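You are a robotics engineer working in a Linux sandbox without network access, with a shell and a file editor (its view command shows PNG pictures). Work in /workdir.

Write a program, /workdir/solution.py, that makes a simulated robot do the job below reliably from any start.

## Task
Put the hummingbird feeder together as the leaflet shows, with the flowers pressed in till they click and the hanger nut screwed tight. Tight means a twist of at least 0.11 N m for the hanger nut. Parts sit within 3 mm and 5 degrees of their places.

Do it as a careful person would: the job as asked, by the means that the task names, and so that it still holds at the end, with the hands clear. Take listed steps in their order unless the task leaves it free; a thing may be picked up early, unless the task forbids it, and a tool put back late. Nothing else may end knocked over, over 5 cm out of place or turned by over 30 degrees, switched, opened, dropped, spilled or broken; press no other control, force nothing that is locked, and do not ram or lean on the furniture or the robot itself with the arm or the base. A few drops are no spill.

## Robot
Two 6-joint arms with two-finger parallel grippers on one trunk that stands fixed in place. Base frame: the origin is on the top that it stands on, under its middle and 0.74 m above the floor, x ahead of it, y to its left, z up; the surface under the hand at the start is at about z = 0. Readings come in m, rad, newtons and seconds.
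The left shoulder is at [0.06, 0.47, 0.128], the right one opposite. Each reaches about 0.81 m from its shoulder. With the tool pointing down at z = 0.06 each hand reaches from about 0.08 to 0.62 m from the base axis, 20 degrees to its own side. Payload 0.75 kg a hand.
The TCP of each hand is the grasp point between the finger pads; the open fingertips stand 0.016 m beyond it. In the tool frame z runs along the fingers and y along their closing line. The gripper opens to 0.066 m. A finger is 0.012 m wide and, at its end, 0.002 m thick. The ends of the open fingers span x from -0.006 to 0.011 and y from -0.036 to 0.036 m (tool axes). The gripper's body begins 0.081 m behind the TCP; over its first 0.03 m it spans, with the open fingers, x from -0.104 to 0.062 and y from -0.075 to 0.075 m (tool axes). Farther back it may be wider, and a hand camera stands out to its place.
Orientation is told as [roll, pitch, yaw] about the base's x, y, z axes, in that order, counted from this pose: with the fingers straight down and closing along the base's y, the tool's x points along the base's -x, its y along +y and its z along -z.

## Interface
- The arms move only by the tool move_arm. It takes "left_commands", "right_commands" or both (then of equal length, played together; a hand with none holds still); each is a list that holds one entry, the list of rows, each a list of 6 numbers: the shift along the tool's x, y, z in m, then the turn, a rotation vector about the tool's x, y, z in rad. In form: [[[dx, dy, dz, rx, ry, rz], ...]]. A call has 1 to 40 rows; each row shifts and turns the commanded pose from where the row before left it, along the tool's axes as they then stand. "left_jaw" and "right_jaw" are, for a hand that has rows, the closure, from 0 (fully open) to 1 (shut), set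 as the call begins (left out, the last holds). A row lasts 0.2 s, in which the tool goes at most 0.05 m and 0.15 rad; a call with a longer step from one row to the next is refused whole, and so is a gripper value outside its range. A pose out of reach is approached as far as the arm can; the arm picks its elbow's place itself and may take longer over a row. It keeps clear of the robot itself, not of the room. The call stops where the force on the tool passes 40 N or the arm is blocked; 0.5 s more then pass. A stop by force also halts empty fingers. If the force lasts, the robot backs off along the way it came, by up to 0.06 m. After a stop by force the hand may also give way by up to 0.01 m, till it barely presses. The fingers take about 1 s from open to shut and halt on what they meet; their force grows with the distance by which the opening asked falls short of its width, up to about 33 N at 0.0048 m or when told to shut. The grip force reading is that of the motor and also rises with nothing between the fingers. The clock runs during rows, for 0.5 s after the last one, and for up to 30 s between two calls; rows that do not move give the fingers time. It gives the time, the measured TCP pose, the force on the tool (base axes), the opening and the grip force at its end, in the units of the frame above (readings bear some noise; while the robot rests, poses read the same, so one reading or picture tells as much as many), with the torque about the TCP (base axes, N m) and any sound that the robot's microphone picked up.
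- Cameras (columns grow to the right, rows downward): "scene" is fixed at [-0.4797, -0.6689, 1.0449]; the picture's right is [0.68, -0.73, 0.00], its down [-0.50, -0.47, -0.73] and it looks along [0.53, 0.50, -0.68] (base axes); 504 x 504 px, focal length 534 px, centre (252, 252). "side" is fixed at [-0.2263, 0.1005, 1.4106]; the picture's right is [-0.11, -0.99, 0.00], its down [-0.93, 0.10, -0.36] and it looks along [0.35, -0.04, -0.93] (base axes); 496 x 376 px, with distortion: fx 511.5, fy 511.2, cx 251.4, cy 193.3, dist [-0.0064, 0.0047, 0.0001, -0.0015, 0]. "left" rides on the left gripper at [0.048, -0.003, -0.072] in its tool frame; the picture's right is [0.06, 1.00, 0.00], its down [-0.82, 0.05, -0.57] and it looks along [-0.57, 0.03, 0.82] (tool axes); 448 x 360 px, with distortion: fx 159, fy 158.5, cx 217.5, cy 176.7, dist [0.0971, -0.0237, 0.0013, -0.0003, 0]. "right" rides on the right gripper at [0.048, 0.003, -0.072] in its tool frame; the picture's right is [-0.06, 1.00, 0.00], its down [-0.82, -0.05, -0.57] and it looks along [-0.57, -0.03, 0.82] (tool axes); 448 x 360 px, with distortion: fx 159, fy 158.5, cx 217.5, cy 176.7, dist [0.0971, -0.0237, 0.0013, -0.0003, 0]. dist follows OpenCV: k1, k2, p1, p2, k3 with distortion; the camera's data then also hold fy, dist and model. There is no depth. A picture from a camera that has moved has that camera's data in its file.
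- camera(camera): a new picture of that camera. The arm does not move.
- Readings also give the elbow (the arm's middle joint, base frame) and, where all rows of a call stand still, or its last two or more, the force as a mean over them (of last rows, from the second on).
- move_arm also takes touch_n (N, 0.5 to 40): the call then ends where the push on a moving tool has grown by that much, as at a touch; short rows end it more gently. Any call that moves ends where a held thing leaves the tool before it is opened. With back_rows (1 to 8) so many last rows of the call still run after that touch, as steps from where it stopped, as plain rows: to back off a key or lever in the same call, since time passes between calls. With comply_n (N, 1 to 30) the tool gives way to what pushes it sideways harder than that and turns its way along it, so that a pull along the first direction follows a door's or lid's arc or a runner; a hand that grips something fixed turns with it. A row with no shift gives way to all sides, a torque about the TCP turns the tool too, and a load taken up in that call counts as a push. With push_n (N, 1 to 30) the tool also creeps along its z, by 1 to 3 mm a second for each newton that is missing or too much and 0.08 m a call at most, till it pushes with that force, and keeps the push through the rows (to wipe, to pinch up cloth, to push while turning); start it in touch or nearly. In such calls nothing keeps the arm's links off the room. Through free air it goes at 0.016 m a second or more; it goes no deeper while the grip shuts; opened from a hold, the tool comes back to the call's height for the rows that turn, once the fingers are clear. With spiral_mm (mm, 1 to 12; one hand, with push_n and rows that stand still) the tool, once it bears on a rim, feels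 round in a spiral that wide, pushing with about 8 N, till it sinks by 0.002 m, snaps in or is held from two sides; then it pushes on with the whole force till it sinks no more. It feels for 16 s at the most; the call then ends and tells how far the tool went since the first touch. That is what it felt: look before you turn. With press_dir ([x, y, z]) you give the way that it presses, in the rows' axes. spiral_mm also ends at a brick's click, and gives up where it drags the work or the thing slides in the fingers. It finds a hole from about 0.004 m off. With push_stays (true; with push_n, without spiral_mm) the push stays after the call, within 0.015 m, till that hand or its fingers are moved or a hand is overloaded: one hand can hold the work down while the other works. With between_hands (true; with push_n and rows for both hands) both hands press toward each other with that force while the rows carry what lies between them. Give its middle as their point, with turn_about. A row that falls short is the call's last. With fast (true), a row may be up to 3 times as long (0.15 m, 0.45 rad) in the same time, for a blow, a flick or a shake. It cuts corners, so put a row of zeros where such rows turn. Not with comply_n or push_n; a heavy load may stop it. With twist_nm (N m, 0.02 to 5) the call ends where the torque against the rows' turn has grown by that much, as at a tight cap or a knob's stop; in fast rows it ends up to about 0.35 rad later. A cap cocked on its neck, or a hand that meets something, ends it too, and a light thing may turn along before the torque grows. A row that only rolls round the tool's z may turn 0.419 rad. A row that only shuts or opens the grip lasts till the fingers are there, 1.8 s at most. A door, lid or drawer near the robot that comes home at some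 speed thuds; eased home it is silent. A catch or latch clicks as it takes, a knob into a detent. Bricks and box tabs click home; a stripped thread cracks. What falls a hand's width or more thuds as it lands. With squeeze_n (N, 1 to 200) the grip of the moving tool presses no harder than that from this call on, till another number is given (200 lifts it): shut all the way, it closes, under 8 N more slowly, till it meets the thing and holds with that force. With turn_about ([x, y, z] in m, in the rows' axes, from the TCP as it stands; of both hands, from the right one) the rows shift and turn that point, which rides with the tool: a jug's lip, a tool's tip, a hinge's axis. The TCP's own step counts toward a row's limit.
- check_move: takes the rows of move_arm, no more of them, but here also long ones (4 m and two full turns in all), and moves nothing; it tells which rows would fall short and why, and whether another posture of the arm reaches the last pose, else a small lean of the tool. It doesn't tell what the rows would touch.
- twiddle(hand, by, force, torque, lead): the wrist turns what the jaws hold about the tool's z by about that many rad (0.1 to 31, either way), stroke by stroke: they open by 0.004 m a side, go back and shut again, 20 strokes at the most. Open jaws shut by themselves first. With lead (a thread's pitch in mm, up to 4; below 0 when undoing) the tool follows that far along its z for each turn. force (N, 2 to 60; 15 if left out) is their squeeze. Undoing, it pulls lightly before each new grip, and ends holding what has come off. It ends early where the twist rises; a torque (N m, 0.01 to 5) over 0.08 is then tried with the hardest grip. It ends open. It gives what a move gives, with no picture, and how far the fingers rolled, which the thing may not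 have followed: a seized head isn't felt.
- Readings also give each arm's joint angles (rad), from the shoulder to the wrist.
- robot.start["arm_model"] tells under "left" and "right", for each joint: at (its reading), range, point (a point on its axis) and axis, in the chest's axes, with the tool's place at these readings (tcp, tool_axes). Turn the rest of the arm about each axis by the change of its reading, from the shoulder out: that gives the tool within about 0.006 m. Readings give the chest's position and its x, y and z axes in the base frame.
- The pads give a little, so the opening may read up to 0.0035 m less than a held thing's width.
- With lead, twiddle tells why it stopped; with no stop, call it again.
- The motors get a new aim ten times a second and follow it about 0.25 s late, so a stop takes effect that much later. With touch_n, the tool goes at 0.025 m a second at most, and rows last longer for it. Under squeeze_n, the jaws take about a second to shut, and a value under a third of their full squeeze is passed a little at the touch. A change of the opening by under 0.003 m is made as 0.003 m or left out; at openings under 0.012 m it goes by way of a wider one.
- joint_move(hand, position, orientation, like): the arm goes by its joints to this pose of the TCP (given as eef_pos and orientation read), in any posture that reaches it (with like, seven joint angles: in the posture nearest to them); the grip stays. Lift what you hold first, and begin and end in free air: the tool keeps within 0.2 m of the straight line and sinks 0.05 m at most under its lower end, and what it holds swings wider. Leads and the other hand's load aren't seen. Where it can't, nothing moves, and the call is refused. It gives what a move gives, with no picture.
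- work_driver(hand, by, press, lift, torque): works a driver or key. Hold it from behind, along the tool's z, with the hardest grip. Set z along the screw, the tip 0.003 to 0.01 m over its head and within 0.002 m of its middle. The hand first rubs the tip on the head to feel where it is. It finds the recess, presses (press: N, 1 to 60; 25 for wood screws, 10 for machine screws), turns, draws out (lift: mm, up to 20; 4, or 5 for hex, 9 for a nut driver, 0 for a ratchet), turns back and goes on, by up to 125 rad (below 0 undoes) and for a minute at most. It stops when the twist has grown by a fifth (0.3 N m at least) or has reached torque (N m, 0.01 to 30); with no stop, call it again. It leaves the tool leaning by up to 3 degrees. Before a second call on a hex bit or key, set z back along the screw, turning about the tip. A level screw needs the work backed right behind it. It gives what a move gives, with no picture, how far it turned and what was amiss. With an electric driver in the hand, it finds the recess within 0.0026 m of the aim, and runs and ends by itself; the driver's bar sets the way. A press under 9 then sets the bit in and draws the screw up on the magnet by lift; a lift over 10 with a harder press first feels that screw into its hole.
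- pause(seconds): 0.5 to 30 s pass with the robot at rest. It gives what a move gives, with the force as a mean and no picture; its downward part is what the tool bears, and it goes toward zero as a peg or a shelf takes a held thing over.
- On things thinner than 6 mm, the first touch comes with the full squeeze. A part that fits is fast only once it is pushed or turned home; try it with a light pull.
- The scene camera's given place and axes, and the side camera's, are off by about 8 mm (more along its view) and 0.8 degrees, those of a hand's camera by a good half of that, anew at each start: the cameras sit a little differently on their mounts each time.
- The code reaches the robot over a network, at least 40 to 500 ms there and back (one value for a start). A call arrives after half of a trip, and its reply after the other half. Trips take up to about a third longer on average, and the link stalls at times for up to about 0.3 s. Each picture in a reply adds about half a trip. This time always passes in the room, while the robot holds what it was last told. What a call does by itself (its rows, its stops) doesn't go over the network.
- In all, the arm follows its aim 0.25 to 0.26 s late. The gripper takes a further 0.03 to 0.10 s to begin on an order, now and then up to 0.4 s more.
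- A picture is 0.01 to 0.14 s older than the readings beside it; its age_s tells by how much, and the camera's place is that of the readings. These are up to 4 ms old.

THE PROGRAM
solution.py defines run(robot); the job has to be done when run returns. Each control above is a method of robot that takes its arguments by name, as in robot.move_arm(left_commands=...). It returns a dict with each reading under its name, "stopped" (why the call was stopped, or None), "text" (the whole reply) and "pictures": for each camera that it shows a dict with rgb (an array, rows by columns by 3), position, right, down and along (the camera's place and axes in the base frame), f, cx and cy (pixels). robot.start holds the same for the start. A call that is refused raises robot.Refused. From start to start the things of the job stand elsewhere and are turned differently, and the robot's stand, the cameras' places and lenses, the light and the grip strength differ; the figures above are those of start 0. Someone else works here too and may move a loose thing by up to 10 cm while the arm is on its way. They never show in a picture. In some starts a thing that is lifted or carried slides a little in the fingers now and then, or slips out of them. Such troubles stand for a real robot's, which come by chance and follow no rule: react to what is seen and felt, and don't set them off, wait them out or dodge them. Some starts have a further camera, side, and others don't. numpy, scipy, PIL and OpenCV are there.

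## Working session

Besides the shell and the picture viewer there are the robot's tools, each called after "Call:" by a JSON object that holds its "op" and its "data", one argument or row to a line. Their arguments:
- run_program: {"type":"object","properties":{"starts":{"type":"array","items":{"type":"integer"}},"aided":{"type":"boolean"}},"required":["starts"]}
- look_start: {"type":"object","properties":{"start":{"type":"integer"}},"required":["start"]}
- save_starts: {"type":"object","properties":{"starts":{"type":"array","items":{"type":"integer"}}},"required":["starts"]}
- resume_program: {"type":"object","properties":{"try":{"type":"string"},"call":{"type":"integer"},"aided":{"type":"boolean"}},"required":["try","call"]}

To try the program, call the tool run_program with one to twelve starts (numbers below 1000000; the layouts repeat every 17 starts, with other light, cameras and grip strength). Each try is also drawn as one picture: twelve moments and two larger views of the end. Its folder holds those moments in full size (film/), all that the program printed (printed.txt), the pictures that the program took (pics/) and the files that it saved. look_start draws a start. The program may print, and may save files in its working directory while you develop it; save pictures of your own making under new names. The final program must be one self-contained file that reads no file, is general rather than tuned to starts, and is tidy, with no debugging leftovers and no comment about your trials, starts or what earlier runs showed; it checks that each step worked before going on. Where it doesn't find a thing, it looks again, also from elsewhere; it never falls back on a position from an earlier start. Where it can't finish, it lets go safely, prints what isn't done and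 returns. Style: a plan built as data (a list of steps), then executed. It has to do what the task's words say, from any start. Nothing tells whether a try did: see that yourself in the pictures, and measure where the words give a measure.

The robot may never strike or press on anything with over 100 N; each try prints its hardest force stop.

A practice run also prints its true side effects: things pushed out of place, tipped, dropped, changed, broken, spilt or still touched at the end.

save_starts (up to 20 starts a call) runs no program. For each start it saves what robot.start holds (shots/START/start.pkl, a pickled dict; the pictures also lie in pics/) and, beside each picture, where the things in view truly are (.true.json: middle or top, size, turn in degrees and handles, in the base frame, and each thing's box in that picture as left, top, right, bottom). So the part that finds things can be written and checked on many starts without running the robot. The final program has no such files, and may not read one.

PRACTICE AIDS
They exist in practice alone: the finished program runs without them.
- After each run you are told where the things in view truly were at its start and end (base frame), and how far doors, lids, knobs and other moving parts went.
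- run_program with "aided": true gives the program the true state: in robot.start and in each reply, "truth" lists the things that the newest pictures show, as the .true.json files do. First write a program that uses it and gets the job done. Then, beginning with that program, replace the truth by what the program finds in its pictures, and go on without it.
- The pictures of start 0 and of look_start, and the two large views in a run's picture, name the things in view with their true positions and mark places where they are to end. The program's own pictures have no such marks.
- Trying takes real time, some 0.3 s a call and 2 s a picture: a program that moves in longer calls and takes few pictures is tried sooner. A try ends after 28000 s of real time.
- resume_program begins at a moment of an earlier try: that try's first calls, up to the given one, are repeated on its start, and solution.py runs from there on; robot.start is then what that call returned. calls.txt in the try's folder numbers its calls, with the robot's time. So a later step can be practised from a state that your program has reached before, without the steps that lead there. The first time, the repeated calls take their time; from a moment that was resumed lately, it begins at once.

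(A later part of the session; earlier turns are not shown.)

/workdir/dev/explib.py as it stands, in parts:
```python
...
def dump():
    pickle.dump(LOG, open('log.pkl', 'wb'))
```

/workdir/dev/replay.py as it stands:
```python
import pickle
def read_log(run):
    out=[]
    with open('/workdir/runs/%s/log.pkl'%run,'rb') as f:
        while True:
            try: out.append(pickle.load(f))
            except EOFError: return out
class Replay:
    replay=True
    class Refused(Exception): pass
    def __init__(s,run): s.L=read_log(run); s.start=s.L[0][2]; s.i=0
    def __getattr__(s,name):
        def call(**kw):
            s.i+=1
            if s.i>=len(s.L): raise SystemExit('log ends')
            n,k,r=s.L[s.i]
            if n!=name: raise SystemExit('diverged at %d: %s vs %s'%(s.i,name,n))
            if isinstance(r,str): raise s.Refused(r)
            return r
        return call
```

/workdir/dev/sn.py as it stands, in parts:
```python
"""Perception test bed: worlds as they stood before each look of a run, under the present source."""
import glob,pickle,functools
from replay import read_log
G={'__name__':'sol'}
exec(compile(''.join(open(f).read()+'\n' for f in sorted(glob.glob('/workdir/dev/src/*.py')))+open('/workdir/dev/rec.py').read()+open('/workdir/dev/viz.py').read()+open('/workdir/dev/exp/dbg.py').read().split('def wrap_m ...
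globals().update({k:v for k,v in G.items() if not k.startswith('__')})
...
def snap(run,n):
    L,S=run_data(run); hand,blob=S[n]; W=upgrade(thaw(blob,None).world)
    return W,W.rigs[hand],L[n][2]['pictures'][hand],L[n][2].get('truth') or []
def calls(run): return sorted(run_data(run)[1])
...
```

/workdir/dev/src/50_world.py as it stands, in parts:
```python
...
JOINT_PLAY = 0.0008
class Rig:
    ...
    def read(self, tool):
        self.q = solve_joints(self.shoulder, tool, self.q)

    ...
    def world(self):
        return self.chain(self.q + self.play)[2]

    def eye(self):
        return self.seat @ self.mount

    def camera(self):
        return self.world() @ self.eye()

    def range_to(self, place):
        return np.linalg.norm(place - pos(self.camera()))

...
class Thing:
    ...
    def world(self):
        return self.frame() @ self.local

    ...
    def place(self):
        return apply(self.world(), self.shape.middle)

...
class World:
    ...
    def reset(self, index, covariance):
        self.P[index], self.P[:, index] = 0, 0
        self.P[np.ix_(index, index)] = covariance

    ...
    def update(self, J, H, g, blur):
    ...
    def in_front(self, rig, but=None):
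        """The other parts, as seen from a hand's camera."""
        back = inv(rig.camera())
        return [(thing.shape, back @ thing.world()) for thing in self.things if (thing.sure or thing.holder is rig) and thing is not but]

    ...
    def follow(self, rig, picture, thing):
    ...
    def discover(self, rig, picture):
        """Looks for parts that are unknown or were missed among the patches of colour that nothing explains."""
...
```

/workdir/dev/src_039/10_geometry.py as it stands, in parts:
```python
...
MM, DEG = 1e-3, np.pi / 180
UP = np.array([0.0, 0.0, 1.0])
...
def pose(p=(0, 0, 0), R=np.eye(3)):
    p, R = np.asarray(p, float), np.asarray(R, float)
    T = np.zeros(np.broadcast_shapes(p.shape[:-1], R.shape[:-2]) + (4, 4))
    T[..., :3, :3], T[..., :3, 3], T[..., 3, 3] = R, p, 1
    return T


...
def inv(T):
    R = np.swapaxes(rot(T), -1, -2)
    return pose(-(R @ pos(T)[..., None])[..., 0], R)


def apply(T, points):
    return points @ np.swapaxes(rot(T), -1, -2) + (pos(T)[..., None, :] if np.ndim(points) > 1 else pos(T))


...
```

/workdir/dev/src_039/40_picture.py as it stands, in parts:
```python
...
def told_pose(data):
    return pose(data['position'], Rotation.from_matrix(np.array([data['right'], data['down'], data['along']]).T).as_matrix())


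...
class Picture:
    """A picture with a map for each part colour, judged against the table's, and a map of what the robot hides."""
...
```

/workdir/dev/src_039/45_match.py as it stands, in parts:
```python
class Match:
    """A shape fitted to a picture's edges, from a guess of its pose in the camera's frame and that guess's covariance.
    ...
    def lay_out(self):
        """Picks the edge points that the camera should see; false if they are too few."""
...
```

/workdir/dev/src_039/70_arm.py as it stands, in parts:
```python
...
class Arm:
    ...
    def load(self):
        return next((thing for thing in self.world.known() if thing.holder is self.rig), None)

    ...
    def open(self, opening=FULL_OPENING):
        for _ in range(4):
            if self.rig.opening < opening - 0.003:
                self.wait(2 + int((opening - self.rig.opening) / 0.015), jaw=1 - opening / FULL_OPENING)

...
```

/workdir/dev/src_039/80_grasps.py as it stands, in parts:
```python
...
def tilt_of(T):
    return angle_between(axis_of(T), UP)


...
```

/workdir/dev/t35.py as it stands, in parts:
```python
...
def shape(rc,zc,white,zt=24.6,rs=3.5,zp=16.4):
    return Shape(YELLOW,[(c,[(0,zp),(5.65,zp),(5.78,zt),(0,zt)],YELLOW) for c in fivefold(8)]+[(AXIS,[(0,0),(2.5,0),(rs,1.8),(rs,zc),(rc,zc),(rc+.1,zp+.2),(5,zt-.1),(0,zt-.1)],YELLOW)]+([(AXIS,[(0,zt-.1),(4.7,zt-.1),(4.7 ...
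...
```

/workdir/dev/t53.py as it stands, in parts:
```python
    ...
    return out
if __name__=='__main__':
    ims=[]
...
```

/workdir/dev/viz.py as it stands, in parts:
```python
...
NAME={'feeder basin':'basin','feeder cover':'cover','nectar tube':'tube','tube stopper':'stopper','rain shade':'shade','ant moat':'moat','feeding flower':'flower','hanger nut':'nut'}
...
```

```bash
cd /workdir/dev; grep -n "exec(compile" sn.py | cut -c1-400; sed -i "s#glob.glob('/workdir/dev/src/\*.py')#glob.glob('/workdir/dev/%s/*.py'%os.environ.get('SRC','src'))#; s#^import glob,pickle,functools#import glob,pickle,functools,os#" sn.py; cp -r src src_042; cat > t63.py <<'E'
"""t63.py TAG AUG KINDS RUN..: tracking and rediscovery of parts in every look; records go to /tmp/bed/TAG_RUN.pkl"""
import sys,os
os.environ['OMP_NUM_THREADS']=os.environ['OPENBLAS_NUM_THREADS']='1'
from sn import *
cv2.setNumThreads(1)
def aug(rgb,how):
    x=rgb.astype(np.float32)
    for w in how.split('+'):
        if w[0]=='g': x=x*float(w[1:])
        if w[0]=='s': m=x.mean(-1,keepdims=True); x=m+(x-m)*float(w[1:])
        if w[0]=='w': x=x*np.exp(np.float32([1,0,-1])*float(w[1:]))
        if w[0]=='h': x=x+(255-x)*float(w[1:])
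    return np.uint8(np.clip(x+.5,0,255))
def bed(RUN,how,kinds,every=1):
    out=[]; tints={'left':[],'right':[]}
    for k,n in enumerate(calls(RUN)):
        if k%every and k>1: continue
        W,rig,d,tr=snap(RUN,n); rig.lens.tints=tints[rig.hand]
        rig.read(told_pose(d)@inv(rig.mount)); rig.play=np.zeros(6); W.reset(rig.index[6:12],np.eye(6)*JOINT_PLAY**2)
        pic=Picture(aug(d['rgb'],how),rig.lens,rig.camera())
        for t in W.things: t.match=None
        P0=W.P.copy(); W.update=lambda *a:None
        for t in W.things:
            if t.kind not in kinds: continue
            c=[np.array(o['centre']) for o in tr if NAME.get(o['name'])==t.kind]
            if not c: continue
            p=apply(t.world(),UP*t.shape.height/2) if t.known else c[0]; true=min(c,key=lambda o:np.linalg.norm(o-p))
            if np.linalg.norm(true-p)>.03 or not t.known and t.kind=='flower': continue
            T=t.world() if t.known else pose(true-UP*t.shape.height/2)
            m=Match(pic,t.shape,inv(rig.camera())@T,np.zeros((6,6)),W.in_front(rig,t)); far=rig.range_to(p)
            if apply(m.guess,t.shape.middle)[2]<.35*far or far>.33+6*t.shape.radius or not m.lay_out() or m.view<.6: continue
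            r=dict(run=RUN,n=n,hand=rig.hand,kind=t.kind,far=far,view=m.view,on='table' if t.holder is None else 'hand' if isinstance(t.holder,Rig) else 'feeder',i=W.things.index(t),tint=sum(tints[rig.hand][-1]) if tints[rig.hand] else 0)
            keep=dict(t.__dict__)
            if t.known:
                W.follow(rig,pic,t); r['sup']=t.match.support if t.match else 0; r['at']=apply(t.match.pose,t.shape.middle) if t.match else None
                t.__dict__.update(keep); W.P=P0.copy()
            if t.holder is None and m.view>.85 and k>1:
                others={o:(o.local,o.misses) for o in W.things if o is not t}
                t.local=None; hidden=[o for o in others if not o.sure]
                things=W.things; W.things=[o for o in things if o not in hidden]; W.hints[t.kind]=[]
                W.discover(rig,pic); W.things=things
                r['found']='no' if not t.known else 'yes' if np.linalg.norm((apply(t.world(),UP*t.shape.height/2)-p)[:2])<.03 else 'wrong'
                if t.known: r['tilt']=(round(tilt_of(t.world())/DEG),[o['tilt'] for o in tr if list(o['centre'])==list(true)][0]); r['where']=t.place()
                r['hint']=any(np.linalg.norm((h-p)[:2])<.04 for h in W.hints[t.kind])
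                t.__dict__.update(keep); W.P=P0.copy()
            out.append(r)
    return out
if __name__=='__main__':
    TAG,how,kinds=sys.argv[1:4]; os.makedirs('/tmp/bed',exist_ok=True)
    for RUN in sys.argv[4:]: pickle.dump(bed(RUN,how,kinds.split(','),int(os.environ.get('EVERY',1))),open('/tmp/bed/%s_%s.pkl'%(TAG,RUN),'wb'))
E
cat > t65.py <<'E'
"""t65.py TAG[,TAG..] [worst]: report of the test bed."""
import sys,glob,pickle,numpy as np
tags=sys.argv[1].split(','); worst=int(sys.argv[2]) if len(sys.argv)>2 else 3
common=set.intersection(*[{f.split(t+'_',1)[1] for f in glob.glob('/tmp/bed/%s_0*.pkl'%t)} for t in tags]); print(len(common),'runs')
D={t:[r for f in sorted(common) for r in pickle.load(open('/tmp/bed/%s_%s'%(t,f),'rb'))] for t in tags}
ref={(r['run'],r['n'],r['i']):r for r in D[tags[0]]}
def low(R,f):
    g={}
    for r in R: g.setdefault(r['run'][4:].replace('start','')+r['hand'][0],[]).append(f(r))
    return ' '.join('%s:%d/%d'%(k,sum(v),len(v)) for k,v in sorted(g.items(),key=lambda kv:(sum(kv[1])+1)/(len(kv[1])+1))[:worst])
for kind in dict.fromkeys(r['kind'] for r in D[tags[0]]):
    for on in ('table','hand','feeder'):
        for t in tags:
            R=[r for r in D[t] if r['kind']==kind and r['on']==on and 'sup' in r and r['far']<.3]
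            if not R: continue
            dd=[np.linalg.norm(r['at']-ref[k]['at']) for r in R for k in [(r['run'],r['n'],r['i'])] if r['at'] is not None and k in ref and ref[k].get('at') is not None]
            print('%-8s%-7s%-7s n%4d ok %3.0f%% sup %.2f d %.1f/%.1f | %s'%(kind,on,t,len(R),100*np.mean([r['sup']>0 for r in R]),np.mean([r['sup'] for r in R if r['sup']] or [0]),*(1e3*np.percentile(dd or [0],[50,95])),low(R,lambda r:r['sup']>0)))
    for t in tags:
        R=[r for r in D[t] if r['kind']==kind and 'found' in r]
        if R: print('%-8s%-7s%-7s n%4d ok %3.0f%% wrong %d tilt %d hint %d | %s'%(kind,'FIND',t,len(R),100*np.mean([r['found']=='yes' for r in R]),sum(r['found']=='wrong' for r in R),sum(r['found']=='yes' and abs(r['tilt'][0]-r['tilt'][1])>25 for r in R),sum(r['found']=='no' and r['hint'] for r in R),low(R,lambda r:r['found']=='yes')))
E
time SRC=src_042 python3 t63.py old g1 moat,tube,stopper 042_start96 042_start101; python3 t65.py old; cat /tmp/mk.log
```

```text
5:exec(compile(''.join(open(f).read()+'\n' for f in sorted(glob.glob('/workdir/dev/src/*.py')))+open('/workdir/dev/rec.py').read()+open('/workdir/dev/viz.py').read()+open('/workdir/dev/exp/dbg.py').read().split('def wrap_method')[0],'sol','exec'),G)
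0 runsTraceback (most recent call last):
  File "/workdir/dev/t63.py", line 50, in <module>
    for RUN in sys.argv[4:]: pickle.dump(bed(RUN,how,kinds.split(','),int(os.environ.get('EVERY',1))),open('/tmp/bed/%s_%s.pkl'%(TAG,RUN),'wb'))
                                         ~~~^^^^^^^^^^^^^^^^^^^^^^^^^^^^^^^^^^^^^^^^^^^^^^^^^^^^^^^^^
  File "/workdir/dev/t63.py", line 41, in bed
    W.discover(rig,pic); W.things=things
    ~~~~~~~~~~^^^^^^^^^
  File "sol", line 1035, in discover
  File "sol", line 1072, in patches
  File "sol", line 1049, in floors
  File "sol", line 843, in __getitem__
IndexError: list index out of range

real	0m3.591s
user	0m3.383s
sys	0m0.150s
```

```bash
cd /workdir/dev; ls; cat /tmp/mk.log | tail -20; ps aux | grep python | head; wc -l src/*
```

```text
aims.py
at.py
ba.py
batch.py
bfit.pkl
bfit.py
bfit2.pkl
bfit2.py
build.py
cam0.pkl
common.py
cp.bin
cp.py
cp2.bin
d.py
e.py
e1.py
exp
explib.py
final_040.py
g1.png
g2.png
g3.png
grab.py
grav.py
kfit.py
kin.py
lib.py
meas0.py
mksnaps.py
moves.py
o1.txt
o2.txt
rec.py
replay.py
rp.py
sfm.py
sheet.py
sn.py
snaps
src
src_027
src_030
src_032
src_036
src_039
src_042
st.py
sub.py
t1.py
t10.py
t11.py
t12.py
t13.py
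t14.py
t15.py
t16.py
t17.py
t2.py
t20.py
t21.py
t22.py
t23.py
t24.py
t25.py
t26.py
t27.py
t28.py
t29.py
t3.py
t30.py
t31.py
t32.py
t33.py
t34.py
t35.py
t36.py
t37.py
t38.py
t39.py
t4.py
t40.py
t41.py
t42.py
t43.py
t44.py
t45.py
t46.py
t47.py
t48.py
t49.py
t5.py
t50.py
t51.py
t52.py
t53.py
t54.py
t55.py
t56.py
t57.py
t6.py
t60.py
t61.py
t62.py
t63.py
t64.py
t65.py
t7.py
t8.py
t9.py
viz.py
vv.py
031_start37 94
031_start38 90
agent     6348  0.0  0.0   3528  2396 ?        SN   09:23   0:00 xargs -a /tmp/todo.txt -n1 -P2 python3 mksnaps.py
agent     6468  0.0  0.0   4320  2620 ?        S    09:25   0:00 grep python
    16 src/00_head.py
   123 src/10_geometry.py
    61 src/20_kinematics.py
     8 src/29_shapes_head.py
   136 src/30_shapes_core.py
    32 src/31_shapes.py
   148 src/40_picture.py
   154 src/45_match.py
   407 src/50_world.py
   154 src/60_space.py
   223 src/70_arm.py
    81 src/75_survey.py
   274 src/80_grasps.py
   483 src/85_job.py
    60 src/90_plan.py
  2360 total
```

```bash
cd /workdir/dev; cat src/40_picture.py; cat t63.py; cat t65.py; cat sn.py
```

```text
# ---------------------------------------------------------------- pictures

TABLE_LOW, TABLE_HIGH = np.array([-0.08, -0.62]), np.array([0.7, 0.62])


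def ramp(x, low, high):
    return np.clip((x - low) / np.subtract(high, low, dtype=np.float32), 0, 1)


def sample(image, uv):
    flat = np.ascontiguousarray(uv, np.float32).reshape(-1, uv.shape[-2], 2)
    out = cv2.remap(image, flat, None, cv2.INTER_LINEAR, borderMode=cv2.BORDER_REPLICATE)
    return out.reshape(uv.shape[:-1] + image.shape[2:])


def disc(size):
    return cv2.getStructuringElement(cv2.MORPH_ELLIPSE, (size, size))


def on_table(P):
    return ((P[..., :2] > TABLE_LOW) & (P[..., :2] < TABLE_HIGH)).all(-1)


def at_height(camera, rays, z):
    """Where rays in the camera's frame meet a level plane; those that miss it land far off."""
    rays = rays @ rot(camera).T
    return pos(camera) + rays * ((z - pos(camera)[2]) / np.minimum(rays[..., 2:], -1e-3))


def told_pose(data):
    return pose(data['position'], Rotation.from_matrix(np.array([data['right'], data['down'], data['along']]).T).as_matrix())


class Lens:
    """A camera's optics, and the table's tint as that camera renders it."""

    def __init__(self, data):
        self.size = np.array(data['rgb'].shape[1::-1])
        self.focal = np.array([data['f'], data.get('fy', data['f'])], float)
        self.centre = np.array([data['cx'], data['cy']], float)
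        self.dist = np.array(data.get('dist', np.zeros(5)), float)
        self.grid = self.rays(np.dstack(np.meshgrid(*(np.arange(0, n, 4) for n in self.size))))
        self.tints = []

    def project(self, X):
        """Pixels of points in the camera's frame; those outside the lens's field land far off."""
        x, y = (np.clip(X[..., k] / np.maximum(X[..., 2], 1e-6), -9, 9) for k in (0, 1))
        r2 = np.minimum(x * x + y * y, 3.6)
        k1, k2, p1, p2, k3 = self.dist
        gain = 1 + r2 * (k1 + r2 * (k2 + r2 * k3))
        bent = np.stack([x * gain + 2 * p1 * x * y + p2 * (r2 + 2 * x * x), y * gain + p1 * (r2 + 2 * y * y) + 2 * p2 * x * y], -1)
        return bent * self.focal + self.centre

    def slopes(self, X):
        """How the pixels move with the points."""
        return np.stack([self.project(X + step) - self.project(X - step) for step in np.eye(3) * 1e-5], -1) / 2e-5

    def rays(self, uv):
        uv = np.asarray(uv, float)
        flat = np.concatenate([(uv - self.centre) / self.focal, np.ones(uv.shape[:-1] + (1,))], -1)
        for _ in range(10):
            flat[..., :2] += 0.85 * (uv - self.project(flat)) / self.focal
        return unit(flat)

    def inside(self, uv, margin=3):
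        return ((uv >= margin) & (uv <= self.size - 1 - margin)).all(-1)


class Picture:
    """A picture with a map for each part colour, judged against the table's, and a map of what the robot hides."""

    def __init__(self, rgb, lens, camera):
        self.rgb, self.lens = rgb.astype(np.float32), lens
        soft = cv2.GaussianBlur(self.rgb, (0, 0), 0.6)
        wood = self.wood(soft, camera)
        r, g, b = np.moveaxis(np.log(soft * (np.mean(wood) / wood) + 0.07 * np.mean(wood)), -1, 0).astype(np.float32)
        warm, gold = r - g, g - b
        self.light = np.log(soft.mean(-1) / np.mean(wood) + 0.02).astype(np.float32)
        self.pale, self.rust = -gold - warm, warm - 0.25 * self.light
        lit = ramp(self.light, -2.2, -1.5)
        self.maps = {
            RED: ramp(warm, 0.12, 0.5) * ramp(warm - gold, 0.1, 0.5) * lit,
            YELLOW: ramp(gold, 0.12, 0.5) * ramp(gold - warm, 0.05, 0.4) * lit,
            BRASS: ramp(gold, 0.08, 0.38) * ramp(gold + 0.5 * warm, 0.05, 0.3) * ramp(gold - 0.3 * warm, 0.0, 0.15) * lit,
            GREEN: ramp(-warm, 0.2, 0.45) * ramp(gold - 0.6 * warm, -0.02, 0.18) * lit,
            BLUE: ramp(-warm, 0.2, 0.45) * ramp(-gold, 0.35, 0.65),
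            WHITE: ramp(self.pale, 0.15, 0.4) * ramp(self.light, -0.35, 0.1) * ramp(warm, -0.6, -0.45),
            CLEAR: ramp(self.pale, 0.05, 0.35) * ramp(self.light, -0.45, -0.05) * ramp(warm, -0.6, -0.45),
            MIRROR: np.ones_like(warm),
        }
        self.blocked = self.robot_mask()

    def wood(self, soft, camera):
        pixels = soft[::4, ::4][on_table(at_height(camera, self.lens.grid, 0.0))]
        pixels = pixels[(pixels.max(1) > 70) & (pixels.max(1) < 250)]
        tint = -np.diff(np.log(pixels + 1), axis=1)
        usual = np.median(self.lens.tints, 0) if self.lens.tints else np.array([0.22, 0.33])
        for window in (0.12, 0.08) if self.lens.tints else (0.3, 0.15, 0.08):
            alike = (np.abs(tint - usual) < window).all(1)
            if alike.sum() < 300:
                return 130 * np.exp([usual[0], 0, -usual[1]])
            usual = np.median(tint[alike], 0)
        self.lens.tints.append(usual)
        return np.median(pixels[alike, 1]) * np.exp([usual[0], 0, -usual[1]])

    def robot_mask(self):
        """The robot is what is dark, without colour and reaches in from the picture's border."""
        r, g, b = np.moveaxis(cv2.GaussianBlur(self.rgb, (0, 0), 1.0), -1, 0)
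        dark = (np.maximum.reduce([r, g, b]) < 64) & (b < 1.6 * r + 7) & (g < 1.35 * r + 7) & (r < 1.6 * g + 7) & (g < 2 * b + 7)
        labels = cv2.connectedComponents(cv2.morphologyEx(dark.astype(np.uint8), cv2.MORPH_OPEN, disc(5)))[1]
        rim = np.r_[labels[0], labels[-1], labels[:, 0], labels[:, -1]]
        return cv2.dilate(np.isin(labels, rim[rim > 0]).astype(np.uint8), disc(7)).astype(np.float32)

    def toned(self, colour, where):
        """Whether a patch as a whole has the colour's tone: yellow or brass, clear plastic or pale wood."""
        rust, pale, light = (np.median(values[where]) for values in (self.rust, self.pale, self.light))
        return {YELLOW: rust < 0.1, BRASS: rust > 0.07, CLEAR: pale > 0.25, WHITE: pale > 0.27 and light > 0.25}.get(colour, True)

    def free(self, uv):
        return self.lens.inside(uv) & (sample(self.blocked, uv) < 0.3)

    def find_edges(self, uv, normal, kind, hue, reach):
        """How far along each normal the picture's edge lies, and how clear it is (0 where none is found)."""
        steps = np.arange(-2 * reach - 6, 2 * reach + 6.5) / 2
        line = uv[:, None] + normal[:, None] * steps[:, None]
        side = normal[:, None, ::-1] * [0.8, -0.8]
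        colour = (sample(self.rgb, line) + sample(self.rgb, line + side) + sample(self.rgb, line - side)) / 3
        slope = colour[:, 2:] - colour[:, :-2]
        strength = np.linalg.norm(slope, axis=-1)[:, 3:-3]
        contrast = strength / (np.linalg.norm(colour[:, 4:-4], axis=-1) + 40)
        inner, outer = np.zeros((2,) + strength.shape)
        for h in np.unique(hue):
            score = sample(self.maps[h], line[hue == h])
            inner[hue == h] = np.maximum.reduce([score[:, :-8], score[:, 1:-7], score[:, 2:-6]])
            outer[hue == h] = np.minimum(score[:, 7:-1], score[:, 8:])
        gate = np.select([((kind == OUTLINE) & (hue != MIRROR))[:, None], kind[:, None] == HOLE],
                         [ramp(inner - outer, 0.1, 0.6), (slope.sum(-1)[:, 3:-3] > 0) * ramp(outer, 0.05, 0.4)],
                         ramp(inner, 0.15, 0.5))
        steps = steps[5:-5]
        peak = (strength[:, 1:-1] >= strength[:, :-2]) & (strength[:, 1:-1] > strength[:, 2:])
        merit = (gate * ramp(contrast, 0.015, 0.14) * (1 + contrast))[:, 1:-1] * peak
        best = np.argmax(merit * np.exp(-0.5 * (steps / (0.6 * reach + 0.5)) ** 2), 1)
        rows = np.arange(len(uv))
        before, at, after = (strength[rows, best + k] for k in range(3))
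        offset = steps[best] + np.clip(0.25 * (before - after) / np.minimum(before - 2 * at + after, -1e-6), -0.25, 0.25)
        return offset, np.minimum(merit[rows, best], 1) * self.free(uv + normal * offset[:, None])


"""t63.py TAG AUG KINDS RUN..: tracking and rediscovery of parts in every look; records go to /tmp/bed/TAG_RUN.pkl"""
import sys,os
os.environ['OMP_NUM_THREADS']=os.environ['OPENBLAS_NUM_THREADS']='1'
from sn import *
cv2.setNumThreads(1)
def aug(rgb,how):
    x=rgb.astype(np.float32)
    for w in how.split('+'):
        if w[0]=='g': x=x*float(w[1:])
        if w[0]=='s': m=x.mean(-1,keepdims=True); x=m+(x-m)*float(w[1:])
        if w[0]=='w': x=x*np.exp(np.float32([1,0,-1])*float(w[1:]))
        if w[0]=='h': x=x+(255-x)*float(w[1:])
    return np.uint8(np.clip(x+.5,0,255))
def bed(RUN,how,kinds,every=1):
    out=[]; tints={'left':[],'right':[]}
    for k,n in enumerate(calls(RUN)):
        if k%every and k>1: continue
        W,rig,d,tr=snap(RUN,n); rig.lens.tints=tints[rig.hand]
        rig.read(told_pose(d)@inv(rig.mount)); rig.play=np.zeros(6); W.reset(rig.index[6:12],np.eye(6)*JOINT_PLAY**2)
        pic=Picture(aug(d['rgb'],how),rig.lens,rig.camera())
        for t in W.things: t.match=None
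        P0=W.P.copy(); W.update=lambda *a:None
        for t in W.things:
            if t.kind not in kinds: continue
            c=[np.array(o['centre']) for o in tr if NAME.get(o['name'])==t.kind]
            if not c: continue
            p=apply(t.world(),UP*t.shape.height/2) if t.known else c[0]; true=min(c,key=lambda o:np.linalg.norm(o-p))
            if np.linalg.norm(true-p)>.03 or not t.known and t.kind=='flower': continue
            T=t.world() if t.known else pose(true-UP*t.shape.height/2)
            m=Match(pic,t.shape,inv(rig.camera())@T,np.zeros((6,6)),W.in_front(rig,t)); far=rig.range_to(p)
            if apply(m.guess,t.shape.middle)[2]<.35*far or far>.33+6*t.shape.radius or not m.lay_out() or m.view<.6: continue
            r=dict(run=RUN,n=n,hand=rig.hand,kind=t.kind,far=far,view=m.view,on='table' if t.holder is None else 'hand' if isinstance(t.holder,Rig) else 'feeder',i=W.things.index(t),tint=sum(tints[rig.hand][-1]) if tints[rig.hand] else 0)
            keep=dict(t.__dict__)
            if t.known:
                W.follow(rig,pic,t); r['sup']=t.match.support if t.match else 0; r['at']=apply(t.match.pose,t.shape.middle) if t.match else None
                t.__dict__.update(keep); W.P=P0.copy()
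            if t.holder is None and m.view>.85 and k>1:
                others={o:(o.local,o.misses) for o in W.things if o is not t}
                t.local=None; hidden=[o for o in others if not o.sure]
                things=W.things; W.things=[o for o in things if o not in hidden]; W.hints[t.kind]=[]
                W.discover(rig,pic); W.things=things
                r['found']='no' if not t.known else 'yes' if np.linalg.norm((apply(t.world(),UP*t.shape.height/2)-p)[:2])<.03 else 'wrong'
                if t.known: r['tilt']=(round(tilt_of(t.world())/DEG),[o['tilt'] for o in tr if list(o['centre'])==list(true)][0]); r['where']=t.place()
                r['hint']=any(np.linalg.norm((h-p)[:2])<.04 for h in W.hints[t.kind])
                t.__dict__.update(keep); W.P=P0.copy()
            out.append(r)
    return out
if __name__=='__main__':
    TAG,how,kinds=sys.argv[1:4]; os.makedirs('/tmp/bed',exist_ok=True)
    for RUN in sys.argv[4:]: pickle.dump(bed(RUN,how,kinds.split(','),int(os.environ.get('EVERY',1))),open('/tmp/bed/%s_%s.pkl'%(TAG,RUN),'wb'))
"""t65.py TAG[,TAG..] [worst]: report of the test bed."""
import sys,glob,pickle,numpy as np
tags=sys.argv[1].split(','); worst=int(sys.argv[2]) if len(sys.argv)>2 else 3
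common=set.intersection(*[{f.split(t+'_',1)[1] for f in glob.glob('/tmp/bed/%s_0*.pkl'%t)} for t in tags]); print(len(common),'runs')
D={t:[r for f in sorted(common) for r in pickle.load(open('/tmp/bed/%s_%s'%(t,f),'rb'))] for t in tags}
ref={(r['run'],r['n'],r['i']):r for r in D[tags[0]]}
def low(R,f):
    g={}
    for r in R: g.setdefault(r['run'][4:].replace('start','')+r['hand'][0],[]).append(f(r))
    return ' '.join('%s:%d/%d'%(k,sum(v),len(v)) for k,v in sorted(g.items(),key=lambda kv:(sum(kv[1])+1)/(len(kv[1])+1))[:worst])
for kind in dict.fromkeys(r['kind'] for r in D[tags[0]]):
    for on in ('table','hand','feeder'):
        for t in tags:
            R=[r for r in D[t] if r['kind']==kind and r['on']==on and 'sup' in r and r['far']<.3]
            if not R: continue
            dd=[np.linalg.norm(r['at']-ref[k]['at']) for r in R for k in [(r['run'],r['n'],r['i'])] if r['at'] is not None and k in ref and ref[k].get('at') is not None]
            print('%-8s%-7s%-7s n%4d ok %3.0f%% sup %.2f d %.1f/%.1f | %s'%(kind,on,t,len(R),100*np.mean([r['sup']>0 for r in R]),np.mean([r['sup'] for r in R if r['sup']] or [0]),*(1e3*np.percentile(dd or [0],[50,95])),low(R,lambda r:r['sup']>0)))
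    for t in tags:
        R=[r for r in D[t] if r['kind']==kind and 'found' in r]
        if R: print('%-8s%-7s%-7s n%4d ok %3.0f%% wrong %d tilt %d hint %d | %s'%(kind,'FIND',t,len(R),100*np.mean([r['found']=='yes' for r in R]),sum(r['found']=='wrong' for r in R),sum(r['found']=='yes' and abs(r['tilt'][0]-r['tilt'][1])>25 for r in R),sum(r['found']=='no' and r['hint'] for r in R),low(R,lambda r:r['found']=='yes')))
"""Perception test bed: worlds as they stood before each look of a run, under the present source."""
import glob,pickle,functools,os
from replay import read_log
G={'__name__':'sol'}
exec(compile(''.join(open(f).read()+'\n' for f in sorted(glob.glob('/workdir/dev/%s/*.py'%os.environ.get('SRC','src'))))+open('/workdir/dev/rec.py').read()+open('/workdir/dev/viz.py').read()+open('/workdir/dev/exp/dbg.py').read().split('def wrap_method')[0],'sol','exec'),G)
globals().update({k:v for k,v in G.items() if not k.startswith('__')})
@functools.lru_cache(1)
def run_data(run):
    L=[x for x in read_log(run) if not isinstance(x[2],str)]
    S={}
    with open('/workdir/runs/%s/snaps.pkl'%run,'rb') as f:
        while True:
            try: S.update(pickle.load(f))
            except EOFError: break
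    return L,S
def upgrade(W):
    W.__dict__.setdefault('hints',{k:[] for k in SHAPES})
    for t in W.things:
        for k,v in Thing(t.kind,0).__dict__.items(): t.__dict__.setdefault(k,v)
    for r in W.rigs.values():
        for k,v in (('shunned',[]),): r.__dict__.setdefault(k,list(v))
    return W
def snap(run,n):
    L,S=run_data(run); hand,blob=S[n]; W=upgrade(thaw(blob,None).world)
    return W,W.rigs[hand],L[n][2]['pictures'][hand],L[n][2].get('truth') or []
def calls(run): return sorted(run_data(run)[1])
def truth_at(run,n): return run_data(run)[0][n][2].get('truth') or []
def runs(pat='0*'): return sorted(p.split('/')[3] for p in glob.glob('/workdir/runs/%s/snaps.pkl'%pat))
def sheet(ims,cols,path='/tmp/a.png'):
    ims=list(ims); ims+=[np.zeros_like(ims[0])]*(-len(ims)%cols)
    cv2.imwrite(path,np.vstack([np.hstack(ims[k:k+cols]) for k in range(0,len(ims),cols)])[...,::-1])
def crop(im,uv,r,k,text=''):
    x,y=np.int32(np.array(uv)*k); im=np.pad(im,((r,r),(r,r),(0,0)))[max(y,0):max(y,0)+2*r,max(x,0):max(x,0)+2*r].copy()
    im=np.pad(im,((0,2*r-im.shape[0]),(0,2*r-im.shape[1]),(0,0)))
    cv2.putText(im,text,(2,12),0,.42,(255,255,255),1,cv2.LINE_AA); return im
```

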